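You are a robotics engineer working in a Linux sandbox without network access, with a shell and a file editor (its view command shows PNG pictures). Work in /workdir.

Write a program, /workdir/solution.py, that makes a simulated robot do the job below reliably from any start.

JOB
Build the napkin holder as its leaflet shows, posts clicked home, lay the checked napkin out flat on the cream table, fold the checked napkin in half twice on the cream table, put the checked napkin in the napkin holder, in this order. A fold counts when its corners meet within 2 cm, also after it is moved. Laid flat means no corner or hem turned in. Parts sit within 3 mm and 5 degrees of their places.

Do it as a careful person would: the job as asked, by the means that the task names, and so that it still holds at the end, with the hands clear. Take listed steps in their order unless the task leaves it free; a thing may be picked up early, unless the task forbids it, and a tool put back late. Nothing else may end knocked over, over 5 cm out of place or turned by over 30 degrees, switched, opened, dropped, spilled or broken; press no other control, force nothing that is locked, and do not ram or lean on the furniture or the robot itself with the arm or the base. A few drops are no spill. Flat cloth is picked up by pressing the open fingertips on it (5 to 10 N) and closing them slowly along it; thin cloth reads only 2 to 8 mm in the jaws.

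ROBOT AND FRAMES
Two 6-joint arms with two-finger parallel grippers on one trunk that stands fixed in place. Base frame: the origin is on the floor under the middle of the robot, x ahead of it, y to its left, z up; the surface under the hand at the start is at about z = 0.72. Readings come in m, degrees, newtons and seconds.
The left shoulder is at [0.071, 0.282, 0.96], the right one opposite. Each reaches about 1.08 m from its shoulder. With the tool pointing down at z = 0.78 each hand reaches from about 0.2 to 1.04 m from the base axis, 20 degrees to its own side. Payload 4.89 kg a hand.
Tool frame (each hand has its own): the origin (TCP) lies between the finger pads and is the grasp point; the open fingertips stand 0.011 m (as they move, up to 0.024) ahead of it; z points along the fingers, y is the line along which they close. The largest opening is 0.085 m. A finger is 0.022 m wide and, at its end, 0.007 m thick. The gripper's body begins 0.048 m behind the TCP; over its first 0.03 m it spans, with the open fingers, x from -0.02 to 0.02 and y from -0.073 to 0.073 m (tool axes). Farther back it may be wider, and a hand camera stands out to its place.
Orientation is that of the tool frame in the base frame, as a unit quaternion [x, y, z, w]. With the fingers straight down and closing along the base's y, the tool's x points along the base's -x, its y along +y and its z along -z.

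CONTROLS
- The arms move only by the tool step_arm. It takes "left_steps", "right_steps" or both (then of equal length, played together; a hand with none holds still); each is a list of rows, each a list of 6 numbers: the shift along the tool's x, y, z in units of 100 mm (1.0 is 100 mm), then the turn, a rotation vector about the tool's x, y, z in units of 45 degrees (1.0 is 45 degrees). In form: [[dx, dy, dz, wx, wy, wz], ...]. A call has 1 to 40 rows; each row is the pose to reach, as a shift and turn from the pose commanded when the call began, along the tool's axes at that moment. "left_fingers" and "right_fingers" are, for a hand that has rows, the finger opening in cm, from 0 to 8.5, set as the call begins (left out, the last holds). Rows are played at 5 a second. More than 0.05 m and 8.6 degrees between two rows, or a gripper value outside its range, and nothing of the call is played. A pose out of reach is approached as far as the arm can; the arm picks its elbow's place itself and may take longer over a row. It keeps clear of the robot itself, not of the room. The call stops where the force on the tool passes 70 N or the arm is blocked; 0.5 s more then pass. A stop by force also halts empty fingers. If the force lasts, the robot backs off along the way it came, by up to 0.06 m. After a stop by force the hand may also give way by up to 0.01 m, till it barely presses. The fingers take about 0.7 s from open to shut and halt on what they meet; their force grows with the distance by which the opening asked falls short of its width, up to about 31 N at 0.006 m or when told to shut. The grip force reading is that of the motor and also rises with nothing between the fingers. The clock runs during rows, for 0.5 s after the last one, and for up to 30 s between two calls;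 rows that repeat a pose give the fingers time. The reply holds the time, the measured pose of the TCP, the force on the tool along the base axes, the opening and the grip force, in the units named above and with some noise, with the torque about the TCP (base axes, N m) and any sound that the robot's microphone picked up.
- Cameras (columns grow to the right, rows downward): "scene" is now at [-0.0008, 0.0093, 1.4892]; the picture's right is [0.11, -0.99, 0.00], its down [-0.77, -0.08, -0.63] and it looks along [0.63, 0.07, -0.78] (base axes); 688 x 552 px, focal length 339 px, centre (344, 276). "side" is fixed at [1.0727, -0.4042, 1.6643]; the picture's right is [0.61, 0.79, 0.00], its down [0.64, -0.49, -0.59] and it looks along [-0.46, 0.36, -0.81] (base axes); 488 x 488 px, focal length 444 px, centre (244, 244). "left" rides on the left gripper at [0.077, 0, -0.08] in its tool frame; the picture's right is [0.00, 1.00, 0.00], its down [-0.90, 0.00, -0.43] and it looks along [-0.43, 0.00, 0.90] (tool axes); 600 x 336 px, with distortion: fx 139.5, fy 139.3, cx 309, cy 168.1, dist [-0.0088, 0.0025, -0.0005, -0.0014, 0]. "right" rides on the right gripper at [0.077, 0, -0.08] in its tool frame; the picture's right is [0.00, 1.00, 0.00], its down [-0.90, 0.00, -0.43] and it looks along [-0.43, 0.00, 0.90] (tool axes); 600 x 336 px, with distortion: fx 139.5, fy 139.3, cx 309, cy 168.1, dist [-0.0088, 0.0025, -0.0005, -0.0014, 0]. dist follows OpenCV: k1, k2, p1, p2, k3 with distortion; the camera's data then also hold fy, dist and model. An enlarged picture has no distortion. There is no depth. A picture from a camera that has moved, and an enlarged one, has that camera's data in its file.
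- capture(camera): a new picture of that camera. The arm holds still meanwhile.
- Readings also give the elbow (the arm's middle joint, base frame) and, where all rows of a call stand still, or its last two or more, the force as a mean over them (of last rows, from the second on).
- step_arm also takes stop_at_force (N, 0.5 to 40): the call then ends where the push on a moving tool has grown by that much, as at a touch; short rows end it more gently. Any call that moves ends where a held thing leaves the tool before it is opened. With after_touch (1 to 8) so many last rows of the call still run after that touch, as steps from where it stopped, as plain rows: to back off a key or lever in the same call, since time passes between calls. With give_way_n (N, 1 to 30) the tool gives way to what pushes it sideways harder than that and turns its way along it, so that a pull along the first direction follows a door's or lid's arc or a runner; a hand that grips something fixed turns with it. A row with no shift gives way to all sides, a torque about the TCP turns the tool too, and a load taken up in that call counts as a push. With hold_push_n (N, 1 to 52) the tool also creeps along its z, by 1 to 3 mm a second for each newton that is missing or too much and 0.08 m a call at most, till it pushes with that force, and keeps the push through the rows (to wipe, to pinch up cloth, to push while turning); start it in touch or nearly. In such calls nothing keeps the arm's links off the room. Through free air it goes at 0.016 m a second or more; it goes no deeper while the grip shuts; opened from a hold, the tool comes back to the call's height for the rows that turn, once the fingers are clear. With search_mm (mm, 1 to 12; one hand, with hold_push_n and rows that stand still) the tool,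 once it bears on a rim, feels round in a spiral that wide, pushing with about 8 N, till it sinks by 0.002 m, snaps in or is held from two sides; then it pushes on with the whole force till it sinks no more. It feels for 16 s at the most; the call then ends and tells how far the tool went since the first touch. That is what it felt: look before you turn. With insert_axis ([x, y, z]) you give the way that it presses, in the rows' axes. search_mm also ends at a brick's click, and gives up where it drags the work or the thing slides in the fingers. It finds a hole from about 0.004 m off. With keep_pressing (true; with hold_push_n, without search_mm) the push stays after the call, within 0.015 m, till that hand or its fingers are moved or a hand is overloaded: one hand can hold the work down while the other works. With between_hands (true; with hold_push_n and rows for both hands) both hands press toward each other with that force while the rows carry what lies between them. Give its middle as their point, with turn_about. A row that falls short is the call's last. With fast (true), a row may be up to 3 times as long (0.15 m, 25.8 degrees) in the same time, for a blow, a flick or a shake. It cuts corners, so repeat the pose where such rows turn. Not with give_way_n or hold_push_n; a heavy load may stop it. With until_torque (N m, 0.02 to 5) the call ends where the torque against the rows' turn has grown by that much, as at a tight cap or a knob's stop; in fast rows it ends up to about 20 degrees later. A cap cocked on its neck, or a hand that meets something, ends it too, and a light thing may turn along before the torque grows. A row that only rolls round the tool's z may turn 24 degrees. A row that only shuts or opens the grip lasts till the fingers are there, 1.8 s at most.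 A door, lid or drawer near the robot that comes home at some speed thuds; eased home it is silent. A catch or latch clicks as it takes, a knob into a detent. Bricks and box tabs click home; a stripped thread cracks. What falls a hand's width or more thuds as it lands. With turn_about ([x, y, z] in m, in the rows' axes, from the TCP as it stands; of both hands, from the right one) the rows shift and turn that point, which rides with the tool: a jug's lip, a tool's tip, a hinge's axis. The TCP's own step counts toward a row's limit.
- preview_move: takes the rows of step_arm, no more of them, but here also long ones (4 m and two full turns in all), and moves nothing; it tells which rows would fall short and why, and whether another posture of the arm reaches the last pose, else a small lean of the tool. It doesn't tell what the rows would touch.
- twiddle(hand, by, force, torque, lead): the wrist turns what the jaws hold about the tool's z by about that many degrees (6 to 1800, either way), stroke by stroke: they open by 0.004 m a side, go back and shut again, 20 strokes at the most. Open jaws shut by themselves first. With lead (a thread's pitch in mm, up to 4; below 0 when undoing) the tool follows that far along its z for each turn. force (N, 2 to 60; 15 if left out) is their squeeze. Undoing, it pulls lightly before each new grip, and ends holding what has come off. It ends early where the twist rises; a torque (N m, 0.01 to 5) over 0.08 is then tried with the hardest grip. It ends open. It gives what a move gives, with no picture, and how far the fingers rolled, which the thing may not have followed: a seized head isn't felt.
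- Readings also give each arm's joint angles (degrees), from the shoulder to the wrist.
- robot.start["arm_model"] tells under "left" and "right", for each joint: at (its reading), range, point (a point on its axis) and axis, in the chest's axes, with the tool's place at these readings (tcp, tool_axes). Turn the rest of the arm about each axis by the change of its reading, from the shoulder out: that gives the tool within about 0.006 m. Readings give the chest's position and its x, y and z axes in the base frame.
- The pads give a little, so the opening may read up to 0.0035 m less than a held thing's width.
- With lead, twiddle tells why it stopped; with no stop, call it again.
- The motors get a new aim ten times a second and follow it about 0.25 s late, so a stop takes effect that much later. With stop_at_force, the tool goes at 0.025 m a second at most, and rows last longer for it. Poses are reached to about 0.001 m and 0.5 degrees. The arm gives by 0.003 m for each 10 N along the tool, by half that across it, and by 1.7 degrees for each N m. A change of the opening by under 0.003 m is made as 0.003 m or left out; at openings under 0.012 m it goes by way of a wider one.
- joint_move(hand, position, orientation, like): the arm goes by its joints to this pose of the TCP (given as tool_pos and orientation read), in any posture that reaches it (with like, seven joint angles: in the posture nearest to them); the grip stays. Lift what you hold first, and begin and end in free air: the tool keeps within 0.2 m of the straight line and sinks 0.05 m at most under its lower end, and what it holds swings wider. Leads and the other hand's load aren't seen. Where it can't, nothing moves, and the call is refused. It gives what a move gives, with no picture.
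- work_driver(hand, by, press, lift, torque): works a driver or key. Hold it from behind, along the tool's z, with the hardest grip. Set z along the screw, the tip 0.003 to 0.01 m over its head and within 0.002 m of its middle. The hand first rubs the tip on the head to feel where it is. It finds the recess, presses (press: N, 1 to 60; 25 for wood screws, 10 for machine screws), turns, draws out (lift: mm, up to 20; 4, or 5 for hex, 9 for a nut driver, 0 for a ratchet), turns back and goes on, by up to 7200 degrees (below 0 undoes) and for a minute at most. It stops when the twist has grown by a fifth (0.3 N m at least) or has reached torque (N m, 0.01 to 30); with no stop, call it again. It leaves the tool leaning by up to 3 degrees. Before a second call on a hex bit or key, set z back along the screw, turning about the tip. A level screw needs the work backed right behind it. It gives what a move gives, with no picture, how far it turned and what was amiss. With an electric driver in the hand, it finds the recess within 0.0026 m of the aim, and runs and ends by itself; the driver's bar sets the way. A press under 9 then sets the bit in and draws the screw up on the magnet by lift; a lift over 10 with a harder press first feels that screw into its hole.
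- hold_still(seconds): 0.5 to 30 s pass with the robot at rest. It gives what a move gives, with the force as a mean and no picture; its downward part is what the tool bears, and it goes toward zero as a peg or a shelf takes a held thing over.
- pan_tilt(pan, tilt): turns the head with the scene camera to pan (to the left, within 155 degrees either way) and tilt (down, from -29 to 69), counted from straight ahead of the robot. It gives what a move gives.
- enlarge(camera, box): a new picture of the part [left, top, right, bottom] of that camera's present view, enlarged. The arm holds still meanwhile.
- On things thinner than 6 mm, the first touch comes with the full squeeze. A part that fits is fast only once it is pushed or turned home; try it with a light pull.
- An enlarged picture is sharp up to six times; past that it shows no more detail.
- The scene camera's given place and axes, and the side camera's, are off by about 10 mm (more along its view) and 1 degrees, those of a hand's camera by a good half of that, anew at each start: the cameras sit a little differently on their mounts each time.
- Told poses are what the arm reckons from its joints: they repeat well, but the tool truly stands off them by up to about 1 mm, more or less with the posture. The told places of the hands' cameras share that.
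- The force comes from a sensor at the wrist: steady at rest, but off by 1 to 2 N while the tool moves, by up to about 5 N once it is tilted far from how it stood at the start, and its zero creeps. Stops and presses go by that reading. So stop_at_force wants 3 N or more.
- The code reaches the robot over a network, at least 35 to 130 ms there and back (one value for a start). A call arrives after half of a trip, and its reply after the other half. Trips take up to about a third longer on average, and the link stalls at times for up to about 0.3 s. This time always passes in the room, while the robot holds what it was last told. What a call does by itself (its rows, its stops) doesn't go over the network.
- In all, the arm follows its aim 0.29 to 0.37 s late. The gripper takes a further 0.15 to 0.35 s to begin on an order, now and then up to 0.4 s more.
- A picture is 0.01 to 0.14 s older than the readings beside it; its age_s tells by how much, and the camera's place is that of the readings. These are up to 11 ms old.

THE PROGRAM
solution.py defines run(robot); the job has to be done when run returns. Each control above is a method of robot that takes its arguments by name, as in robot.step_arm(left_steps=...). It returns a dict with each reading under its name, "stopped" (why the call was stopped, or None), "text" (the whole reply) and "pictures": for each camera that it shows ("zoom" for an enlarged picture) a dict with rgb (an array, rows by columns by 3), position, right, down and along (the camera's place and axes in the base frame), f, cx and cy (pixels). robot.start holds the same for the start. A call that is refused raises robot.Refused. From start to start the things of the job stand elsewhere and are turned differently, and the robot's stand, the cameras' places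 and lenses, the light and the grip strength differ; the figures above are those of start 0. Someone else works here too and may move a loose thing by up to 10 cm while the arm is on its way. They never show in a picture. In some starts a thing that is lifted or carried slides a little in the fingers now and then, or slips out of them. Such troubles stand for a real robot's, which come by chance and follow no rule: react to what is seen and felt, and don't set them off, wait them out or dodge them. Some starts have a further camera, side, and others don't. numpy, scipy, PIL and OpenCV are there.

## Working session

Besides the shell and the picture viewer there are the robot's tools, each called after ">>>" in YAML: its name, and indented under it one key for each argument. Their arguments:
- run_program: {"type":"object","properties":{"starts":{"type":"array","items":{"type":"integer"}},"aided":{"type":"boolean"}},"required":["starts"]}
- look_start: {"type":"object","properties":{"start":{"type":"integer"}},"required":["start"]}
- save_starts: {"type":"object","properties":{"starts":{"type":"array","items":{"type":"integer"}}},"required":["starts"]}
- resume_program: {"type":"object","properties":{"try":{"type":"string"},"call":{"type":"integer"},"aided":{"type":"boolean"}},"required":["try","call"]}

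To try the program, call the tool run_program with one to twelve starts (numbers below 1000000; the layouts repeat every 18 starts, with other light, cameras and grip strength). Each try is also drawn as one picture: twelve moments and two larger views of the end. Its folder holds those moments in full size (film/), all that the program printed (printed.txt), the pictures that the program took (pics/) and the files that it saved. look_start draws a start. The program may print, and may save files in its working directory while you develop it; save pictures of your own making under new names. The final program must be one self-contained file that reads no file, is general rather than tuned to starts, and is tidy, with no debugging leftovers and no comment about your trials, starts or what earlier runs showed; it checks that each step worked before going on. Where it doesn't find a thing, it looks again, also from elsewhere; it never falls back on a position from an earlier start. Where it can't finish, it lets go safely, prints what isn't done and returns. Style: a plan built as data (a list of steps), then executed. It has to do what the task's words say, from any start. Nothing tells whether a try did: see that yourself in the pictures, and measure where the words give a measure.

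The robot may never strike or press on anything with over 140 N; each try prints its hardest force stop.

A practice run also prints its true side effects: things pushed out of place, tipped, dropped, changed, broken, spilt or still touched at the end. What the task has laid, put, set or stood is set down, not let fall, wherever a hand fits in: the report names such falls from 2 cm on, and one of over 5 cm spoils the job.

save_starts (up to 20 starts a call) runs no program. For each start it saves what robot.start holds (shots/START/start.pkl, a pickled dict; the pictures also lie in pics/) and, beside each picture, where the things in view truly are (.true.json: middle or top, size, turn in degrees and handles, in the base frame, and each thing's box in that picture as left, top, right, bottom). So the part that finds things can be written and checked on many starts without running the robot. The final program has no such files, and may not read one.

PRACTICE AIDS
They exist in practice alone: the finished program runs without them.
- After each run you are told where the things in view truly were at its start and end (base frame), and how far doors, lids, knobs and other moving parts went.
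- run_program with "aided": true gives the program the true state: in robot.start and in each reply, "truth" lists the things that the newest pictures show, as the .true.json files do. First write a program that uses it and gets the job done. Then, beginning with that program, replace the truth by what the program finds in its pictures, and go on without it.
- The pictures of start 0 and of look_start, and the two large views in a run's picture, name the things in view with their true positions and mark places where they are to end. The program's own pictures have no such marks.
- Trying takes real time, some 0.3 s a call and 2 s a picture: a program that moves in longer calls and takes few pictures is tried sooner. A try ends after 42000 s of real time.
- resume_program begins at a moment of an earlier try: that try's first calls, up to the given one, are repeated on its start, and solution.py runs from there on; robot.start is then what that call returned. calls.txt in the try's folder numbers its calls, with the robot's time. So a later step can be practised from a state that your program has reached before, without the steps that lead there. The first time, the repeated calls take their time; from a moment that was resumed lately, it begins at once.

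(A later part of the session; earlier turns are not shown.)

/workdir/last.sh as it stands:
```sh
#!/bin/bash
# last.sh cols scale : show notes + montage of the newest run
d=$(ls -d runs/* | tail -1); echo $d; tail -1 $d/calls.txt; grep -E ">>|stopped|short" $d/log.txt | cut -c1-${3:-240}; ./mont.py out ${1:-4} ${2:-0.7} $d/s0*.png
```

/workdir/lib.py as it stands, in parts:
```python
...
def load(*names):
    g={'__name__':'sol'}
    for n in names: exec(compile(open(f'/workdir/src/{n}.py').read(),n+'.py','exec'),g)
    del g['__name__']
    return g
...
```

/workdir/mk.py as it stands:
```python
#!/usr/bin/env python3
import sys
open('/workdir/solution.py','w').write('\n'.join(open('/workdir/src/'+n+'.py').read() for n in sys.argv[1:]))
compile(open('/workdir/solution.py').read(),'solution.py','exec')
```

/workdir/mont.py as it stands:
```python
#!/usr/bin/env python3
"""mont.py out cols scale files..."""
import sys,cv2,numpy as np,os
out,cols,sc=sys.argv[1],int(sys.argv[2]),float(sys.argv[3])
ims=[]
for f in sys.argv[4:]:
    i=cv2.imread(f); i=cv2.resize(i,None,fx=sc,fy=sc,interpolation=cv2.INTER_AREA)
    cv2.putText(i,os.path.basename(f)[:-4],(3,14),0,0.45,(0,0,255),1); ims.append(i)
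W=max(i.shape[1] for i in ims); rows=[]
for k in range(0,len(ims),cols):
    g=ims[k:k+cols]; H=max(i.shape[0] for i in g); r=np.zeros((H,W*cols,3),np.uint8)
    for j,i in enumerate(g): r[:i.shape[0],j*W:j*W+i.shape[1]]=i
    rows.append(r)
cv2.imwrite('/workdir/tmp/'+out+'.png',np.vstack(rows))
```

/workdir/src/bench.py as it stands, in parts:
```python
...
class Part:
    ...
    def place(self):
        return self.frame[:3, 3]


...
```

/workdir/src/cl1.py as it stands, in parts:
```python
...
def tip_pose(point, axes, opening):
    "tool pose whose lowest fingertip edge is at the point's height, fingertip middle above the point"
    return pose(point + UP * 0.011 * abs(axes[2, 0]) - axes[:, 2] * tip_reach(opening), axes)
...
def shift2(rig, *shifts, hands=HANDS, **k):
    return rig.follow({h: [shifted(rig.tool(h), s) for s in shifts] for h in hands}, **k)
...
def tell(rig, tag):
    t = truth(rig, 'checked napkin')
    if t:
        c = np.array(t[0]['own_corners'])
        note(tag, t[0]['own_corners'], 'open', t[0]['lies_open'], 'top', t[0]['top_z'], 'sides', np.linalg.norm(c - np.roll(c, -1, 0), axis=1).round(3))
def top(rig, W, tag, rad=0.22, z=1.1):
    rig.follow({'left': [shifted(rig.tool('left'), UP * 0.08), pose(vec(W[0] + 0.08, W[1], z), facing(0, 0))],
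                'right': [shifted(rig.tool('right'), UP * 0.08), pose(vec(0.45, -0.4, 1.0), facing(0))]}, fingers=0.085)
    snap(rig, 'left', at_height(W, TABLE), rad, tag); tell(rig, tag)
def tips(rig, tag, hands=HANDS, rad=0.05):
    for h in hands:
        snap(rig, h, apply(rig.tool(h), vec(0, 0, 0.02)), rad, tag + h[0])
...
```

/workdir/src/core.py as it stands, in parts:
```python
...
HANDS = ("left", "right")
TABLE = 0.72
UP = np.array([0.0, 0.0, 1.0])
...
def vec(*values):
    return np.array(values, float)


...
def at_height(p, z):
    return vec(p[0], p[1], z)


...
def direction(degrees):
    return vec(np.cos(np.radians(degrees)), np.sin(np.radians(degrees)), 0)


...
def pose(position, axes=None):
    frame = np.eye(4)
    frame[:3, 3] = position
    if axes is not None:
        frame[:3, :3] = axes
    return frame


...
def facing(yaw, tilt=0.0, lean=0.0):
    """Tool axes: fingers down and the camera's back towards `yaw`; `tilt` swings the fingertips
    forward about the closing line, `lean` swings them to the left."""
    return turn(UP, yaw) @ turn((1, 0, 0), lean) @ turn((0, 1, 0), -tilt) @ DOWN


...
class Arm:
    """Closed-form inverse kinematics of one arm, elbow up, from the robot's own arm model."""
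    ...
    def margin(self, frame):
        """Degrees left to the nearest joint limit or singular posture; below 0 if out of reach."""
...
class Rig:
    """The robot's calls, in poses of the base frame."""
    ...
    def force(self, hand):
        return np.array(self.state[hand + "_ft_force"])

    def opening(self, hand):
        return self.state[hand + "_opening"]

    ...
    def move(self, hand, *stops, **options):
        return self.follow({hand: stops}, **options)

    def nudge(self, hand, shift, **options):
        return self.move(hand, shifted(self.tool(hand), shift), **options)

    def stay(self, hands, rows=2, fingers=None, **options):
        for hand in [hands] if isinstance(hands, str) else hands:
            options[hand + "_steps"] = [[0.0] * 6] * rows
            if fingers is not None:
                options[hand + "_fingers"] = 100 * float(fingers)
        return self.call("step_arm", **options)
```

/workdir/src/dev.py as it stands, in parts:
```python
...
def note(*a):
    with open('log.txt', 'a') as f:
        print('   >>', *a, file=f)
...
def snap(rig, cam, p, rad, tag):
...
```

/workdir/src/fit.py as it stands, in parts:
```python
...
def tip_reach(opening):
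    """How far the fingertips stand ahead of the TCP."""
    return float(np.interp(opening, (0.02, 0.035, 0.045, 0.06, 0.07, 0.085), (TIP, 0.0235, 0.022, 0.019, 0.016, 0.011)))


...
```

View /workdir/tmp/out.png

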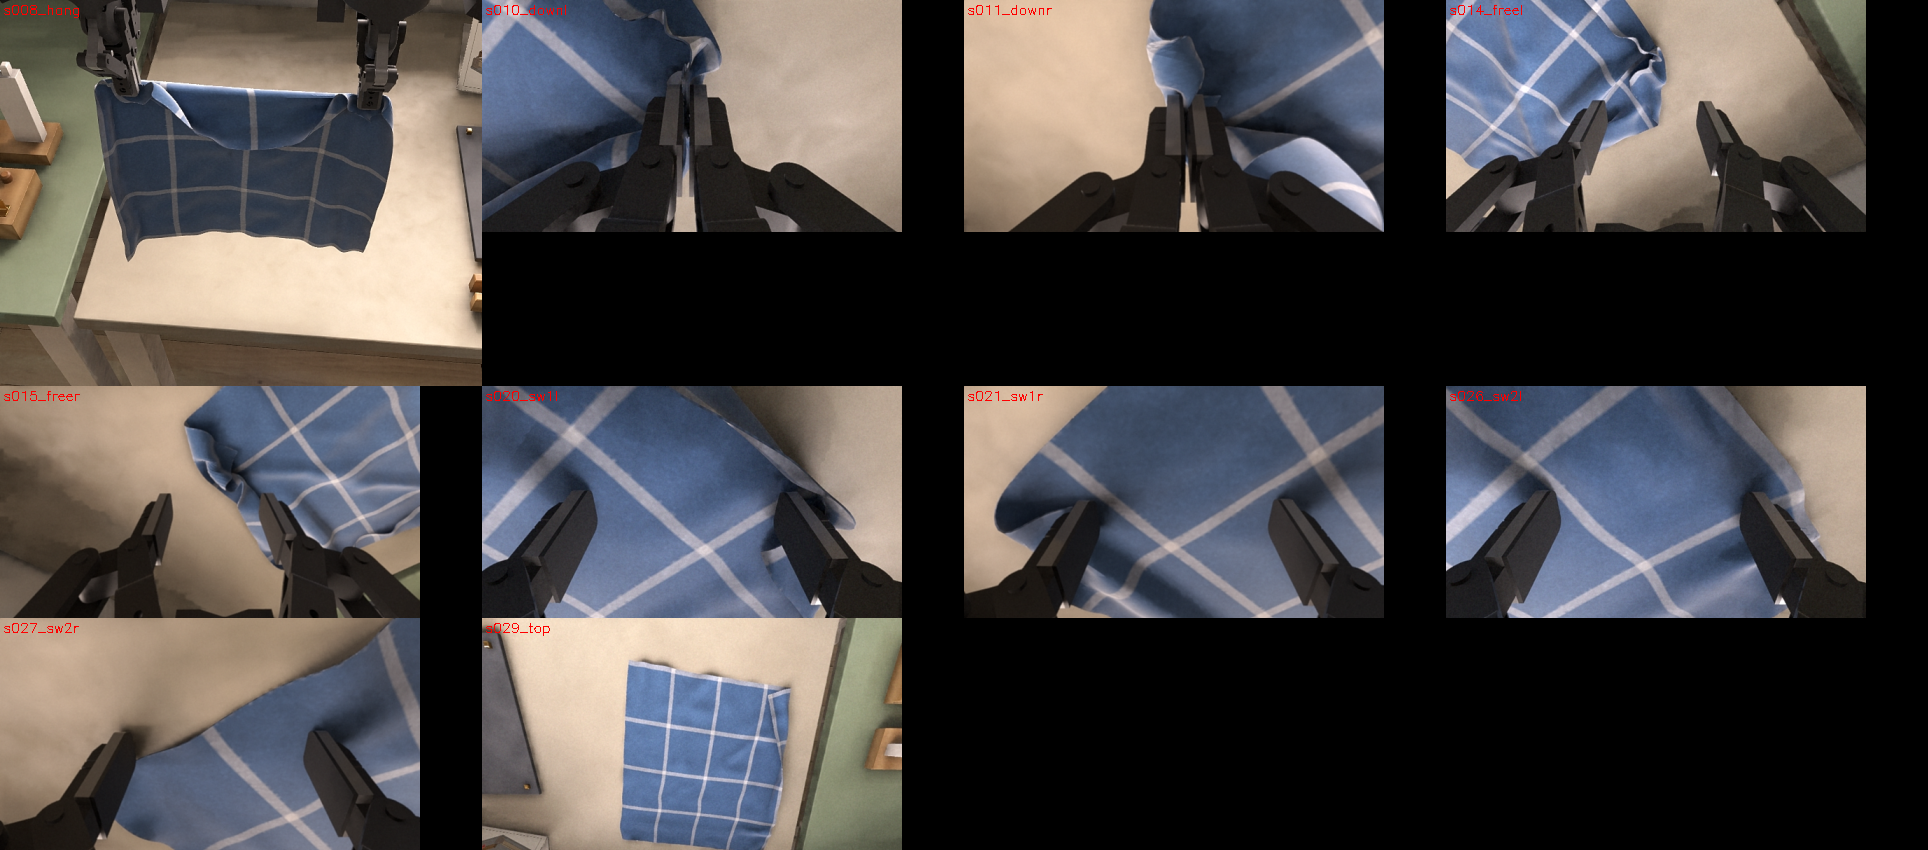

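```bash
cd /workdir
cat src/build.py src/m1.py
```

```text
# ---------------------------------------------------------------- looking the work over

def locate_plate(bench):
    """Search the table for the plate from high above."""
    bench.take_over("right")
    for y, tilt in ((-0.2, 10), (-0.35, 25), (0.0, 25), (-0.3, -10), (-0.6, 10), (0.1, 0)):
        bench.travel("right", pose(vec(0.5, y, 1.2), facing(0, tilt)), fingers=0.085)
        holder = find_plate(bench.eyes["right"].look())
        if holder is not None:
            known = np.eye(4) if bench.holder is None else bench.holder
            bench.holder = nearest_alike(holder, known, SYMMETRIES[POST])
            return
    raise Trouble("the base does not show")


def nearest_alike(frame, other, symmetries):
    return max((frame @ symmetry for symmetry in symmetries), key=lambda alike: np.sum(alike[:3, :3] * other[:3, :3]))


def calibrate(bench, hand):
    """Work out how the hand's camera really sits, from several views of the plate."""
    eye, views, middle = bench.eyes[hand], [], bench.holder[:3, 3]
    out = heading(middle - bench.rig.arms[hand].root)
    for yaw, distance in ((80, 0.36), (0, 0.42), (-80, 0.36), (0, 0.27)):
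        if bench.viewpoint(hand, middle, distance, out + yaw) is not None:
            views.append(bench.view(hand, area(middle, 0.17, 0.02), distance, out + yaw))
    if len(views) < 3:
        raise Trouble(f"the {hand} camera can't get near the base")

    def fit(guess):
        values, share = fit_edges(views, PLATE, lambda v: (slid(guess, v[6:]), jolted(np.eye(4), v)),
                                  [0.005] * 3 + [0.7] * 3 + [0.01, 0.01, 2],
                                  (0.02, 0.016, 0.012, 0.008, 0.005, 0.003, 0.002, 0.001, 0.001))
        note('calib', hand, len(views), values * 1000, share)
        return jolted(np.eye(4), values), slid(guess, values[6:]), share

    trim, holder, share = best_around(fit, bench.holder, 0.018)
    if share < 0.65:
        raise Trouble(f"the {hand} camera's views of the base disagree")
    eye.trim, bench.holder = trim, holder


def get_bearings(bench):
    rig = bench.rig
    rig.follow({hand: [shifted(rig.tool(hand), UP * max(0, 1.1 - rig.place(hand)[2]))] for hand in HANDS})
    locate_plate(bench)
    bench.back = bench.holder[0, 3] + SLAB.half[0] + 0.02
    for hand in HANDS:
        calibrate(bench, hand)
    bench.view("right", area(bench.holder[:3, 3] + vec(-0.08, 0.05, 0), 0.01), 0.55)
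    view = bench.eyes["right"].look()
    bench.table = find_table(view, bench.holder)
    plan = Plan(bench.holder[:3, 3], 0.7, 0.005, TABLE + 0.02)
    heap = plan.places(np.argwhere(ndimage.binary_opening(plan.draw(view, colour_maps(view)["napkin"]) > 0.5)))
    heap = heap[inside(bench.table, heap) > 0]
    if len(heap):
        bench.heap = block(at_height((heap.min(0) + heap.max(0)) / 2, TABLE), np.ptp(heap, axis=0) / 2 + (0, 0, 0.07))
    note('table', bench.table, 'heap', bench.heap and (bench.heap[0][:3, 3], bench.heap[1]))
    take_stock(bench)


def track_holder(bench, views, span=0.006, held=()):
    """Fit the holder anew in views that show enough of it; tells whether it is about where it was thought to be."""
    whole, others = holder_shape(frozenset(bench.fitted)), [(part.shape, part.frame) for part in bench.loose] + list(held)

    def fit(guess):
        values, share = fit_edges(views, whole, lambda v: (shifted(slid(guess, v), UP * v[3]), None),
                                  (0.005, 0.005, 1.5, 0.0005), np.geomspace(span, 0.001, 5), others)
        return slid(guess, values), share

    holder, share = best_around(fit, bench.holder, span) if span > 0.01 else fit(bench.holder)
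    note('holder', (holder - bench.holder)[:2, 3] * 1000, round(heading(holder[:3, 0]), 1), round(share, 2))
    dbg(views[-1], 'holder', (whole, holder), *held)
    if share > 0.55:
        bench.holder = holder
    return share > 0.55


def holder_box(bench):
    return apply(bench.holder, SLAB.corners + SIGNS * (0.02, 0.02, 0.025) + UP * 0.025)


def check_holder(bench, hand=None):
    """Look at the holder from above, and search for it if it has been moved."""
    for _ in range(2):
        view = bench.view(hand or bench.nearer_hand(bench.holder[:3, 3]), holder_box(bench), 0.36)
        if track_holder(bench, [view], 0.02):
            return view
        locate_plate(bench)
    raise Trouble("the holder does not show clearly")


@functools.cache
def holder_shape(seats):
    boxes = list(PLATE.boxes)
    for seat in seats:
        frame, shape = SEATS[seat], POST if seat[0] == "post" else SLAT
        boxes += list(np.c_[apply(frame, shape.boxes[:, :3]), shape.boxes[:, 3:] @ np.abs(frame[:3, :3]).T])
    return Shape(boxes)


def take_stock(bench):
    """Find the holder and all loose parts anew, from as many places as it takes."""
    bench.loose = []
    check_holder(bench, "right")
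    missing = {shape: 4 - list(bench.fitted.values()).count(shape) for shape in (POST, SLAT)}
    looks = [((-0.04, -0.11), 0.5), ((-0.04, -0.3), 0.36), ((-0.1, 0.1), 0.36), ((-0.14, -0.15), 0.3), ((0, 0), 0.3),
             ((0.1, -0.3), 0.3), ((-0.1, -0.5), 0.36), ((-0.05, 0.35), 0.36)]
    for k, (offset, distance) in enumerate(looks):
        middle = bench.holder[:3, 3] + vec(*offset, 0)
        hand = "right" if bench.viewpoint("right", middle, distance) is not None else "left"
        view = bench.view(hand, middle + SIGNS * (0.46 * distance, 0.7 * distance, 0), distance)
        for shape in (SLAT, POST):
            if missing[shape]:
                for frame, share in find_parts(view, shape, bench.supports(middle, 0.8 * distance, 0.004), missing[shape], bench.things()):
                    if share > 0.55 or k >= 4:
                        bench.loose.append(Part(shape, frame))
                        missing[shape] -= 1
        dbg(view, 'stock', *bench.things())
        if not any(missing.values()):
            break
    bench.back = max([bench.back] + [apply(part.frame, part.shape.corners)[:, 0].max() + 0.02 for part in bench.loose])
    note('stock', k, [(p.place.round(3).tolist()) for p in bench.loose])


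# ---------------------------------------------------------------- handling the parts

def gap_between(first, second):
    """Distance and angle between two frames."""
    return norm((first - second)[:3, 3]), np.degrees(Rotation.from_matrix(first[:3, :3].T @ second[:3, :3]).magnitude())


def sight_part(bench, view, part):
    """The part's frame in a close view, if it is about where it was."""
    shape, others = part.shape, bench.things(skip=part)
    found = find_parts(view, shape, bench.supports(part.place, 0.03, 0.002), 1, others)
    found += [fit_flat([view], shape, guess, others=others) for guess in (part.frame, part.frame @ END_FOR_END)]
    frame, share = max(found, key=lambda fit: fit[1])
    note('sight', [round(f[1], 2) for f in found])
    dbg(view, 'pick', (shape, frame))
    if share < 0.55:
        raise Trouble("the part is no longer where it was")
    return frame


def close_on(bench, hand, grip, tool):
    """Lower the open fingers to that pose and shut them."""
    rig = bench.rig
    rig.move(hand, shifted(tool, UP * 0.04), fingers=grip.width + PLAY, rest=3)
    if rig.move(hand, tool, speed=0.06, stop_at_force=8)["stopped"]:
        rig.nudge(hand, UP * 0.06)
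        raise Trouble("the fingers met something on their way to the part")
    rig.stay(hand, fingers=0)
    if not gripping(rig, hand, grip):
        let_go(bench, hand, grip)
        raise Trouble("the fingers did not shut on the part")


def gripping(rig, hand, grip):
    return grip.width - 0.005 < rig.opening(hand) < grip.width + 0.003


def let_go(bench, hand, grip):
    bench.rig.stay(hand, 3, fingers=grip.width + PLAY)
    bench.load = None
    bench.rig.nudge(hand, UP * 0.06, speed=0.12)


def pick(bench, part, hand, grip, tool):
    """Look at the part once more and take it, unless it lies so differently that the grip has to be chosen anew."""
    bench.take_over(hand)
    bench.travel(hand, backed(tool, part.shape), fingers=0.085)
    view = bench.eyes[hand].look(apply(part.frame, part.shape.corners + SIGNS * 0.018))
    expected = tool @ np.linalg.inv(grip.frame)
    part.frame = nearest_alike(sight_part(bench, view, part), expected, SYMMETRIES[part.shape])
    distance, angle = gap_between(part.frame, expected)
    note('pick', hand, round(distance * 1000, 1), round(angle, 1))
    if distance > 0.008 or angle > 8:
        return False
    close_on(bench, hand, grip, part.frame @ grip.frame)
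    place = apply(np.linalg.inv(bench.rig.tool(hand)), part.place)
    bench.load = Load(part, hand, grip, pose(place * (1, 0, 1), grip.frame[:3, :3].T))
    bench.loose.remove(part)
    bench.rig.nudge(hand, UP * 0.06, speed=0.12)
    check_load(bench)
    return True


def check_load(bench):
    """Make sure that the part is still in the fingers, and measure how it sits there."""
    load, tool = bench.load, bench.rig.tool(bench.load.hand)
    if not gripping(bench.rig, load.hand, load.grip):
        raise Trouble("the part has slipped in or out of the fingers")
    view = bench.eyes[load.hand].look(apply(tool @ load.frame, load.shape.corners + SIGNS * 0.012))

    # A slat is seen along its length, which tells no more than its place across the fingers.
    leeway = (0.003, 0.001, 0.003, 0.3, 2, 0.3) if load.shape is POST else (1e-5, 0.001, 1e-5, 0.01, 0.01, 0.3)

    def fit(x, z, angle):
        def placed(values):
            return (pose(load.frame[:3, 3] + (x, 0, z) + values[:3], rotation(np.radians(values[3:] + (0, angle, 0))))
                    @ pose((0, 0, 0), load.frame[:3, :3]))
        values, share = fit_edges([view], load.shape, lambda v: (tool @ placed(v), None), leeway,
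                                  (0.003, 0.002, 0.001, 0.0006))
        return share, placed(values)

    share, frame = fit(0, 0, 0)
    if share < 0.65 and load.shape is POST:
        shifts = itertools.product((-0.006, 0, 0.006), (-0.003, 0.003, 0.009), (-16, -8, 0, 8, 16))
        share, frame = max([(share + 0.1, frame)] + [fit(*shift) for shift in shifts], key=lambda option: option[0])
    note('held', (frame - load.frame)[:3, 3] * 1000, np.degrees(Rotation.from_matrix(frame[:3, :3] @ load.frame[:3, :3].T).as_rotvec()), round(share, 2))
    dbg(view, 'held', (load.shape, tool @ frame))
    if share > 0.45:
        load.frame = frame
    return tool @ load.frame


def set_down(bench, frame):
    rig, load = bench.rig, bench.load
    bench.travel(load.hand, shifted(load.tool(frame), UP * 0.03), speed=0.2)
    check_load(bench)
    rig.move(load.hand, shifted(load.tool(frame), UP * 0.01), speed=0.1)
    rig.move(load.hand, shifted(load.tool(frame), -UP * 0.012), speed=0.02, stop_at_force=4)
    let_go(bench, load.hand, load.grip)
    bench.loose.append(Part(load.shape, frame))


def enter_post(bench, seat, seated):
    """Lower the post onto its peg, feeling round for it if need be; tells whether it has sunk in."""
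    rig, load, snaps = bench.rig, bench.load, bench.rig.snaps
    rig.move(load.hand, shifted(seated, UP * 0.013), speed=0.05)
    rig.move(load.hand, shifted(seated, -UP * 0.003), speed=0.02, stop_at_force=5)
    note('touch', (rig.tool(load.hand) - seated)[:3, 3] * 1000)
    if rig.place(load.hand)[2] > seated[2, 3] + 0.005:
        rig.stay(load.hand, 5, hold_push_n=12, search_mm=4, insert_axis=(-seated[2, :3]).tolist())
        note('search', (rig.tool(load.hand) - seated)[:3, 3] * 1000)
    rig.nudge(load.hand, -UP * 0.01, speed=0.015, stop_at_force=10)
    if rig.snaps > snaps:
        bench.clicked.add(seat)
    elif check_load(bench)[2, 3] > PLATE_TOP + POST.half[2] + 0.005:
        rig.nudge(load.hand, UP * 0.02, speed=0.06)
        return False
    return True


def enter_slat(bench, seat, seated):
    """Dip one lower corner of the slat into its groove, slide it to the groove's back and side by feel,
    straighten it and lower it; tells whether it is to stay there."""
    rig, hand, frame = bench.rig, bench.load.hand, bench.holder @ SEATS[seat]
    along, across, corner = frame[:3, 0], frame[:3, 1], SLAT.half * (1, -1, -1)
    lever = apply(np.linalg.inv(seated) @ frame, corner)

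    def swung(tool, axis, degrees, shift=0.0):
        pivot = apply(tool, lever)
        return pose(pivot + shift, turn(axis, degrees)) @ shifted(tool, -pivot)

    def feel(shift):
        stopped = rig.nudge(hand, shift, speed=0.008, stop_at_force=4)["stopped"]
        note('feel', bool(stopped), (apply(np.linalg.inv(frame) @ rig.tool(hand), lever) - corner) * 1000)

    ready = swung(swung(seated, along, 12), across, 1.5, UP * 0.04 + 0.0025 * (across - along))
    rig.move(hand, ready, speed=0.05, rest=1)
    rig.move(hand, shifted(ready, -UP * 0.007), speed=0.01, stop_at_force=4)
    feel(along * 0.006)
    rig.move(hand, swung(rig.tool(hand), across, -1.5, -along * 0.0003), speed=0.01)
    feel(-across * 0.007)
    tool = rig.tool(hand)
    rig.move(hand, *[swung(tool, along, -3 * k, (across * 0.0001 - UP * 0.001) * k) for k in range(1, 5)], speed=0.01)
    note('upright', rig.force(hand))
    rig.nudge(hand, -UP * 0.04, speed=0.02, stop_at_force=6)
    note('down', (apply(np.linalg.inv(frame) @ rig.tool(hand), lever) - corner) * 1000)
    # A slat that resists being drawn out again is wedged in both grooves, and pressing its ends frees it.
    return rig.place(hand)[2] < seated[2, 3] + 0.006 or bool(rig.nudge(hand, UP * 0.05, stop_at_force=7)["stopped"])


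def insert(bench, seat, frame):
    """Bring the held part over its seat, look at both once more and put it in."""
    rig, load, hand = bench.rig, bench.load, bench.load.hand
    relative = np.linalg.inv(bench.holder) @ frame
    entry, enter, tries = (0.017, enter_post, 3) if load.shape is POST else (0.05, enter_slat, 1)
    for _ in range(tries):
        bench.travel(hand, shifted(load.tool(bench.holder @ relative), UP * (entry + 0.06)), speed=0.2)
        held = [(load.shape, check_load(bench))]
        views = [bench.eyes[hand].look(holder_box(bench))]
        if not track_holder(bench, views, held=held):
            raise Trouble("the holder is no longer where it was")
        rig.move(hand, shifted(load.tool(bench.holder @ relative), UP * entry), speed=0.1, rest=1)
        held.append((load.shape, check_load(bench)))
        views.append(bench.eyes[hand].look(apply(bench.holder @ SEATS[seat], load.shape.corners + SIGNS * 0.03 - UP * 0.02)))
        track_holder(bench, views, 0.002, held)
        if enter(bench, seat, load.tool(bench.holder @ relative)):
            bench.fitted[seat] = load.shape
            return let_go(bench, hand, load.grip)
    raise Trouble("the part does not go in")


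def press(bench, top, forces, enough):
    """Press on a place with shut fingertips, force by force, till it clicks or is low enough; tells its height."""
    rig, blocks = bench.rig, bench.blocks()
    for tilt, hand in itertools.product((0, 15, 30, 45), sorted(HANDS, key=lambda h: norm(rig.place(h) - top))):
        axes = facing(heading(top - rig.arms[hand].root), tilt)
        tool = pose(top + UP * 0.011 * np.sin(np.radians(tilt)) - axes[:, 2] * TIP, axes)
        if bench.room(hand, shifted(tool, UP * 0.02), 0, blocks) > 0 and rig.arms[hand].margin(shifted(tool, UP * 0.06)) > 8:
            break
    else:
        raise Trouble("no hand reaches the part")
    bench.take_over(hand)
    bench.travel(hand, shifted(tool, UP * 0.035), fingers=0)
    snaps = rig.snaps
    for force in forces:
        rig.move(hand, shifted(tool, -UP * 0.004 * (1 + force / 3)), speed=0.02 if force == 5 else 0.01, stop_at_force=force)
        height = rig.place(hand)[2] - tool[2, 3]
        note('press', round(height * 1000, 1))
        if rig.snaps > snaps or height < enough:
            break
    rig.nudge(hand, UP * 0.04, speed=0.12)
    return height


def press_home(bench, seat):
    """Press a post till it clicks, or a slat at both ends; the fingertips' height tells whether it is home."""
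    if seat in bench.clicked:
        return
    shape, snaps = bench.fitted[seat], bench.rig.snaps
    spots = apply(bench.holder @ SEATS[seat], [(x, 0, shape.half[2]) for x in ((0,) if shape is POST else (0.075, -0.075))])
    if shape is POST:
        heights = [press(bench, spots[0], (5, 25, 35), -0.005)]
    else:
        heights = [press(bench, spot, (5,), 0) for spot in spots]
        for _ in range(4):
            if max(heights) > 0.001:
                high = int(np.argmax(heights))
                heights[high] = press(bench, spots[high], (5, 15, 25), max(0.001, min(heights) - 0.004))
    if min(heights) < -0.005:
        del bench.fitted[seat]
        raise Trouble("the part is not in its seat")
    if shape is POST and bench.rig.snaps > snaps:
        bench.clicked.add(seat)
    elif max(heights) > (0.0007 if shape is POST else 0.002):
        raise Trouble("the part does not go home")


def pull_holder(bench, seat, distance):
    """Slide the holder towards one of its sides, by the middle of that side's slat."""
    check_holder(bench)
    frame = bench.holder @ SEATS[seat]
    shift = unit(at_height(frame[:3, 3] - bench.holder[:3, 3], 0)) * distance
    blocks = bench.blocks()[:3]
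    cost, hand, grip, tool, _ = best_leg(*[{key: hold for key, hold in holds(bench, SLAT, place, blocks).items() if key[1].centred}
                                           for place in (frame, shifted(frame, shift))])
    if cost == np.inf:
        raise Trouble("no hand reaches the holder's side")
    bench.take_over(hand)
    bench.travel(hand, shifted(tool, UP * 0.06), fingers=grip.width + PLAY)
    close_on(bench, hand, grip, tool)
    start = bench.rig.place(hand)
    bench.rig.nudge(hand, shift, speed=0.06)
    bench.holder = shifted(bench.holder, at_height(bench.rig.place(hand) - start, 0))
    let_go(bench, hand, grip)
    check_holder(bench)
    press_home(bench, seat)


def fit_part(bench, seat):
    """Carry a part to the seat, with new grips on the way if need be, and press it home."""
    shape = POST if seat[0] == "post" else SLAT
    for _ in range(7):
        if seat in bench.fitted:
            return press_home(bench, seat)
        goal = bench.holder @ SEATS[seat]
        ease = min((cost for cost, _ in holds(bench, shape, goal, bench.blocks()).values()), default=np.inf)
        leeway = inside(bench.table, apply(bench.holder, SLAB.corners)).min() - 0.02
        if ease > 1.2 and NEAR_SLAT in bench.fitted and leeway > 0.03:
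            pull_holder(bench, NEAR_SLAT, min(leeway, 0.15))
            continue
        options = [(route(bench, part, goal), part) for part in bench.loose if part.shape is shape]
        if min((option[0][0] for option in options), default=np.inf) == np.inf:
            raise Trouble("no part is in sight that a hand could bring there")
        (cost, (_, hand, grip, here, there), last), part = min(
            options, key=lambda option: option[0][0] + 8 * option[1].place[0] * (shape is SLAT))
        note('leg', seat, round(cost, 1), last, hand, [(round(np.degrees(np.arccos(-T[2, 2]))), round(swing_and_yaw(T[:3, :3])[1])) for T in (here, there)])
        if pick(bench, part, hand, grip, here):
            frame = there @ np.linalg.inv(grip.frame)
            insert(bench, seat, frame) if last else set_down(bench, frame)
    raise Trouble("the part does not get there")


def put_back(bench):
    """Free the hand: a part that it still holds goes back to where it was taken."""
    load = bench.load
    if load is not None and bench.rig.opening(load.hand) > 0.005:
        bench.travel(load.hand, shifted(load.tool(load.origin), UP * 0.04), speed=0.15)
        bench.rig.nudge(load.hand, -UP * 0.06, speed=0.02, stop_at_force=4)
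        let_go(bench, load.hand, load.grip)
    bench.load = None


def sort_out_parts(bench):
    put_back(bench)
    take_stock(bench)
def run(robot):
    bench = Bench(robot)
    get_bearings(bench)
    for seat in [('post', 0), ('post', 3), ('post', 1), ('post', 2), LEFT_SLAT, RIGHT_SLAT, NEAR_SLAT, FAR_SLAT]:
        for attempt in range(3):
            try:
                if attempt: sort_out_parts(bench)
                fit_part(bench, seat); break
            except Trouble as e:
                print(seat, e); note('TROUBLE', e)
        else:
            return
    check_holder(bench)
    print('done', len(bench.clicked), round(time.time() - T0))
```

```bash
cd /workdir && cat > src/e15.py <<'E'
def run(robot):
    rig = Rig(robot)
    X, Y = vec(1, 0, 0), vec(0, 1, 0)
    rig.move('right', pose(vec(0.55, -0.25, 0.95), facing(0)), pose(vec(0.42, 0.1, 0.80), facing(20, 50)) if 0 else pose(vec(0.5, -0.16, 0.87), facing(55, 55)))
    edge = vec(0.664, 0.2, TABLE)
    o, lean = 0.04, 48
    ax = facing(0, 0, -lean)
    low = ax[:, 1] * (-1 if ax[2, 1] > 0 else 1)
    def at(p): return pose(p - low * (o / 2 + 0.007) - ax[:, 2] * tip_reach(o), ax)
    rig.move('left', at(edge + Y * 0.04 + UP * 0.08), at(edge + Y * 0.03 + UP * 0.008), fingers=o)
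    rig.nudge('left', -UP * 0.015, speed=0.02, stop_at_force=3)
    note(rig.place('left') - at(edge + Y * 0.03)[:3, 3], rig.force('left'))
    z = rig.place('left')[2] - at(edge)[2, 3] + 0.001
    tips(rig, 'pre', ['left'], 0.05)
    rig.move('left', at(edge - Y * 0.012 + UP * z), speed=0.03)
    tips(rig, 'under', ['left'], 0.05); tell(rig, 'under')
    rig.stay('left', 4, fingers=0)
    note(rig.opening('left'))
    tips(rig, 'shut', ['left'], 0.05); tell(rig, 'shut')
    mid = at_height(rig.place('left'), TABLE) - Y * 0.075
    rig.move('left', *[tip_pose(mid + Y * x + UP * z, facing(0, 0, -t), 0) for x, z, t in ((0.04, 0.06, 35), (-0.04, 0.19, 0))], speed=0.1)
    snap(rig, 'right', mid + UP * 0.12, 0.13, 'hangR'); tell(rig, 'hang')
    rig.move('left', *[tip_pose(mid + Y * x + UP * z, facing(0, 0, -t), 0) for x, z, t in ((-0.075, 0.155, 0), (-0.06, 0.125, 0), (0.035, 0.04, 15), (0.06, 0.02, 25))], speed=0.1)
    rig.stay('left', 4, fingers=0.02)
    shift2(rig, Y * 0.02 + UP * 0.045, Y * 0.02 + UP * 0.08, speed=0.1, hands=['left'])
    snap(rig, 'right', mid, 0.1, 'offR')
    top(rig, mid, 'top', rad=0.14, z=1.0)
E
./mk.py core eye fit dev cl1 e15
```

```text
(no output)
```

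>>> resume_program:
  try: "027_start4"
  call: 141
  aided: true

```text
start 4: the program ran to its end; ended at 238 s after 16 calls; force stops 0; side effects: none; picture: runs/031_start4/film.png
truly, at the start (base frame, m): oak slat middle [0.427, -0.317, 0.736], turned -87.0 degrees; oak slat middle [0.388, -0.315, 0.736], turned -93.0 degrees; oak slat middle [0.605, -0.526, 0.736], turned 5.0 degrees; oak slat middle [0.613, -0.565, 0.736], turned 0.0 degrees; grooved post middle [0.5, -0.647, 0.735], turned 38.0 degrees; grooved post middle [0.418, -0.613, 0.735], turned -121.0 degrees; grooved post middle [0.614, -0.704, 0.735], turned 95.0 degrees; grooved post middle [0.608, -0.634, 0.735], turned 73.0 degrees; checked napkin middle [0.578, 0.047, 0.739], its own corners [[0.524, 0.048, 0.728], [0.571, -0.053, 0.723], [0.582, 0.127, 0.744], [0.543, 0.164, 0.721]], 19% lying open; cream table top [0.685, -0.67, 0.72], turned -90.0 degrees; napkin holder top [0.59, -0.355, 0.732], turned -90.0 degrees; napkin holder middle [0.59, -0.355, 0.73], turned -90.0 degrees
truly, at the end (base frame, m): oak slat middle [0.427, -0.317, 0.736], turned -87.0 degrees; oak slat middle [0.388, -0.315, 0.736], turned -93.0 degrees; oak slat middle [0.605, -0.526, 0.736], turned 5.0 degrees; oak slat middle [0.613, -0.565, 0.736], turned 0.0 degrees; grooved post middle [0.5, -0.647, 0.735], turned 38.0 degrees; grooved post middle [0.418, -0.613, 0.735], turned -121.0 degrees; grooved post middle [0.614, -0.704, 0.735], turned 95.0 degrees; grooved post middle [0.608, -0.634, 0.735], turned 73.0 degrees; checked napkin middle [0.661, 0.115, 0.727], its own corners [[0.599, 0.036, 0.721], [0.59, 0.045, 0.72], [0.587, 0.033, 0.748], [0.611, 0.071, 0.73]],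 25% lying open; cream table top [0.685, -0.67, 0.72], turned -90.0 degrees; napkin holder top [0.59, -0.355, 0.732], turned -90.0 degrees; napkin holder middle [0.59, -0.355, 0.73], turned -90.0 degrees; shutter rail middle [0.625, 0.46, 0.816], turned -90.0 degrees
```

```bash
cd /workdir && ./last.sh 3 0.7 200
```

```text
runs/031_start4
157 238.0 s enlarge
#3 t=219.4 real=5 step_arm {'stop_at_force': 3, 'left_steps': 4} | l [0.6651, 0.2296, 0.7547] F[0.3, 0.6, 1.2] o=0.0403 g=0.1 stopped in row 4 (left hand): the force on the tool changed by as much as 
   >> [ 0.0011  0.0008 -0.0006] [0.3 0.6 1.2]
   >> under [[0.605, 0.046, 0.721], [0.589, 0.035, 0.721], [0.586, 0.043, 0.75], [0.62, 0.065, 0.731]] open 0.25 top 0.75 sides [0.019 0.03  0.045 0.026]
   >> 0.0029
   >> shut [[0.605, 0.046, 0.721], [0.589, 0.031, 0.721], [0.588, 0.038, 0.748], [0.62, 0.065, 0.731]] open 0.24 top 0.756 sides [0.022 0.028 0.045 0.026]
   >> hang [[0.606, 0.087, 0.754], [0.588, 0.077, 0.757], [0.584, 0.057, 0.768], [0.614, 0.081, 0.78]] open 0.06 top 0.931 sides [0.021 0.023 0.04  0.028]
   >> top [[0.599, 0.036, 0.721], [0.59, 0.045, 0.72], [0.587, 0.033, 0.748], [0.611, 0.071, 0.73]] open 0.25 top 0.752 sides [0.013 0.031 0.048 0.038]
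```

View /workdir/tmp/out.png

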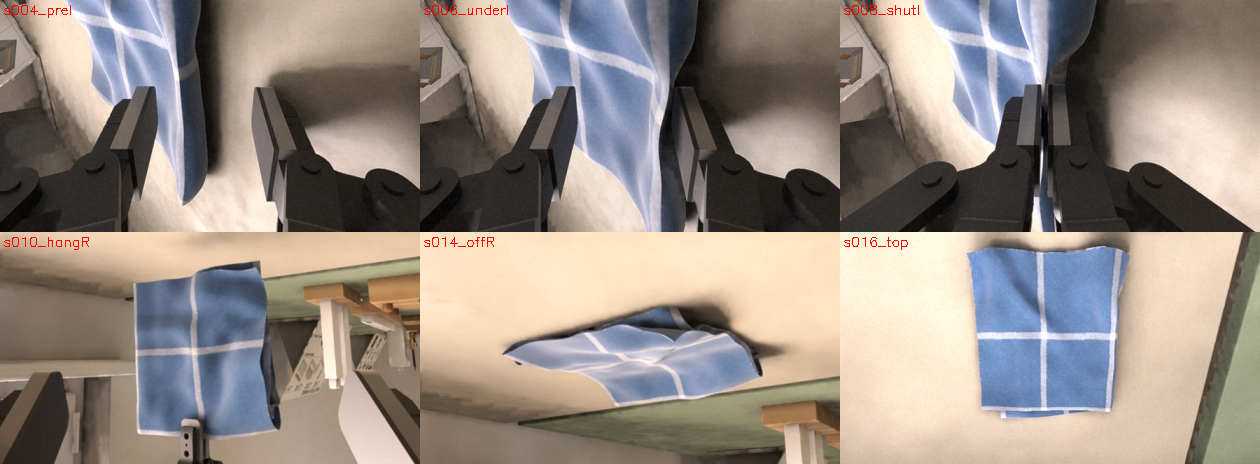

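```bash
cd /workdir
cat > t9.py <<'E'
from lib import *
g=load('core','eye','fit'); globals().update(g)
st=pickle.load(open('shots/9/start.pkl','rb'))
A={h:Arm(h,st) for h in HANDS}
print(A['left'].limits.T, A['left'].root, A['left'].hand, A['left'].wrist)
for z in (.745,.94,1.08,1.17):
    print(z,[ (r,round(A['left'].margin(pose(at_height(A['left'].root+direction(-35)*r,z),facing(-35))))) for r in (.22,.26,.3,.35,.4,.7,.75,.8,.85,.88,.91)])
print([(y,round(A['left'].margin(pose(vec(.6,.1,.8),facing(y))))) for y in range(-180,180,30)])
E
python3 t9.py; grep -n "def tip_reach" -A4 src/fit.py; grep -n "def fingers_shape" -A8 src/fit.py; grep -n "^SIGNS\|^PLATE_TOP\|^PEGS\|^SLAB" src/fit.py
```

```text
[[-170.  -95.    2.  -66. -170. -175.]
 [ 170.  112.  164.  273.  170.  175.]] [0.06   0.4199 0.9601] 0.24204403643207734 0.10002847028038725
0.745 [(0.22, -6), (0.26, 1), (0.3, 8), (0.35, 16), (0.4, 24), (0.7, 66), (0.75, 61), (0.8, 55), (0.85, 40), (0.88, 29), (0.91, 13)]
0.94 [(0.22, 17), (0.26, 20), (0.3, 24), (0.35, 29), (0.4, 35), (0.7, 70), (0.75, 59), (0.8, 45), (0.85, 28), (0.88, 13), (0.91, -90)]
1.08 [(0.22, 38), (0.26, 40), (0.3, 42), (0.35, 47), (0.4, 52), (0.7, 55), (0.75, 42), (0.8, 26), (0.85, -90), (0.88, -90), (0.91, -90)]
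1.17 [(0.22, 52), (0.26, 54), (0.3, 56), (0.35, 60), (0.4, 65), (0.7, 40), (0.75, 24), (0.8, -90), (0.85, -90), (0.88, -90), (0.91, -90)]
[(-180, 13), (-150, 43), (-120, 63), (-90, 63), (-60, 63), (-30, 63), (0, 63), (30, 63), (60, 63), (90, 63), (120, 37), (150, 7)]
142:def tip_reach(opening):
143-    """How far the fingertips stand ahead of the TCP."""
144-    return float(np.interp(opening, (0.02, 0.035, 0.045, 0.06, 0.07, 0.085), (TIP, 0.0235, 0.022, 0.019, 0.016, 0.011)))
145-
146-
148:def fingers_shape(opening):
149-    tip, boxes = tip_reach(opening), [(0, 0, -0.08, 0.022, 0.075, 0.035)]
150-    for side in (-1, 1):
151-        boxes += [(0, side * (opening / 2 + 0.0035), tip - 0.019, 0.012, 0.0045, 0.02),
152-                  (0, side * (opening / 2 + 0.01), tip - 0.035, 0.012, 0.006, 0.024),
153-                  (0, side * (opening / 2 + 0.02), tip - 0.058, 0.02, 0.022, 0.016)]
154-    return Shape(boxes)
5:SIGNS = np.array(list(itertools.product((-1, 1), repeat=3)), float)
134:PEGS = [vec(a, b, 0) * PITCH for a, b in ((1, 1), (-1, 1), (-1, -1), (1, -1))]
135:SLAB = Shape([(0, 0, -0.006, 0.127, 0.127, 0.006)])
```

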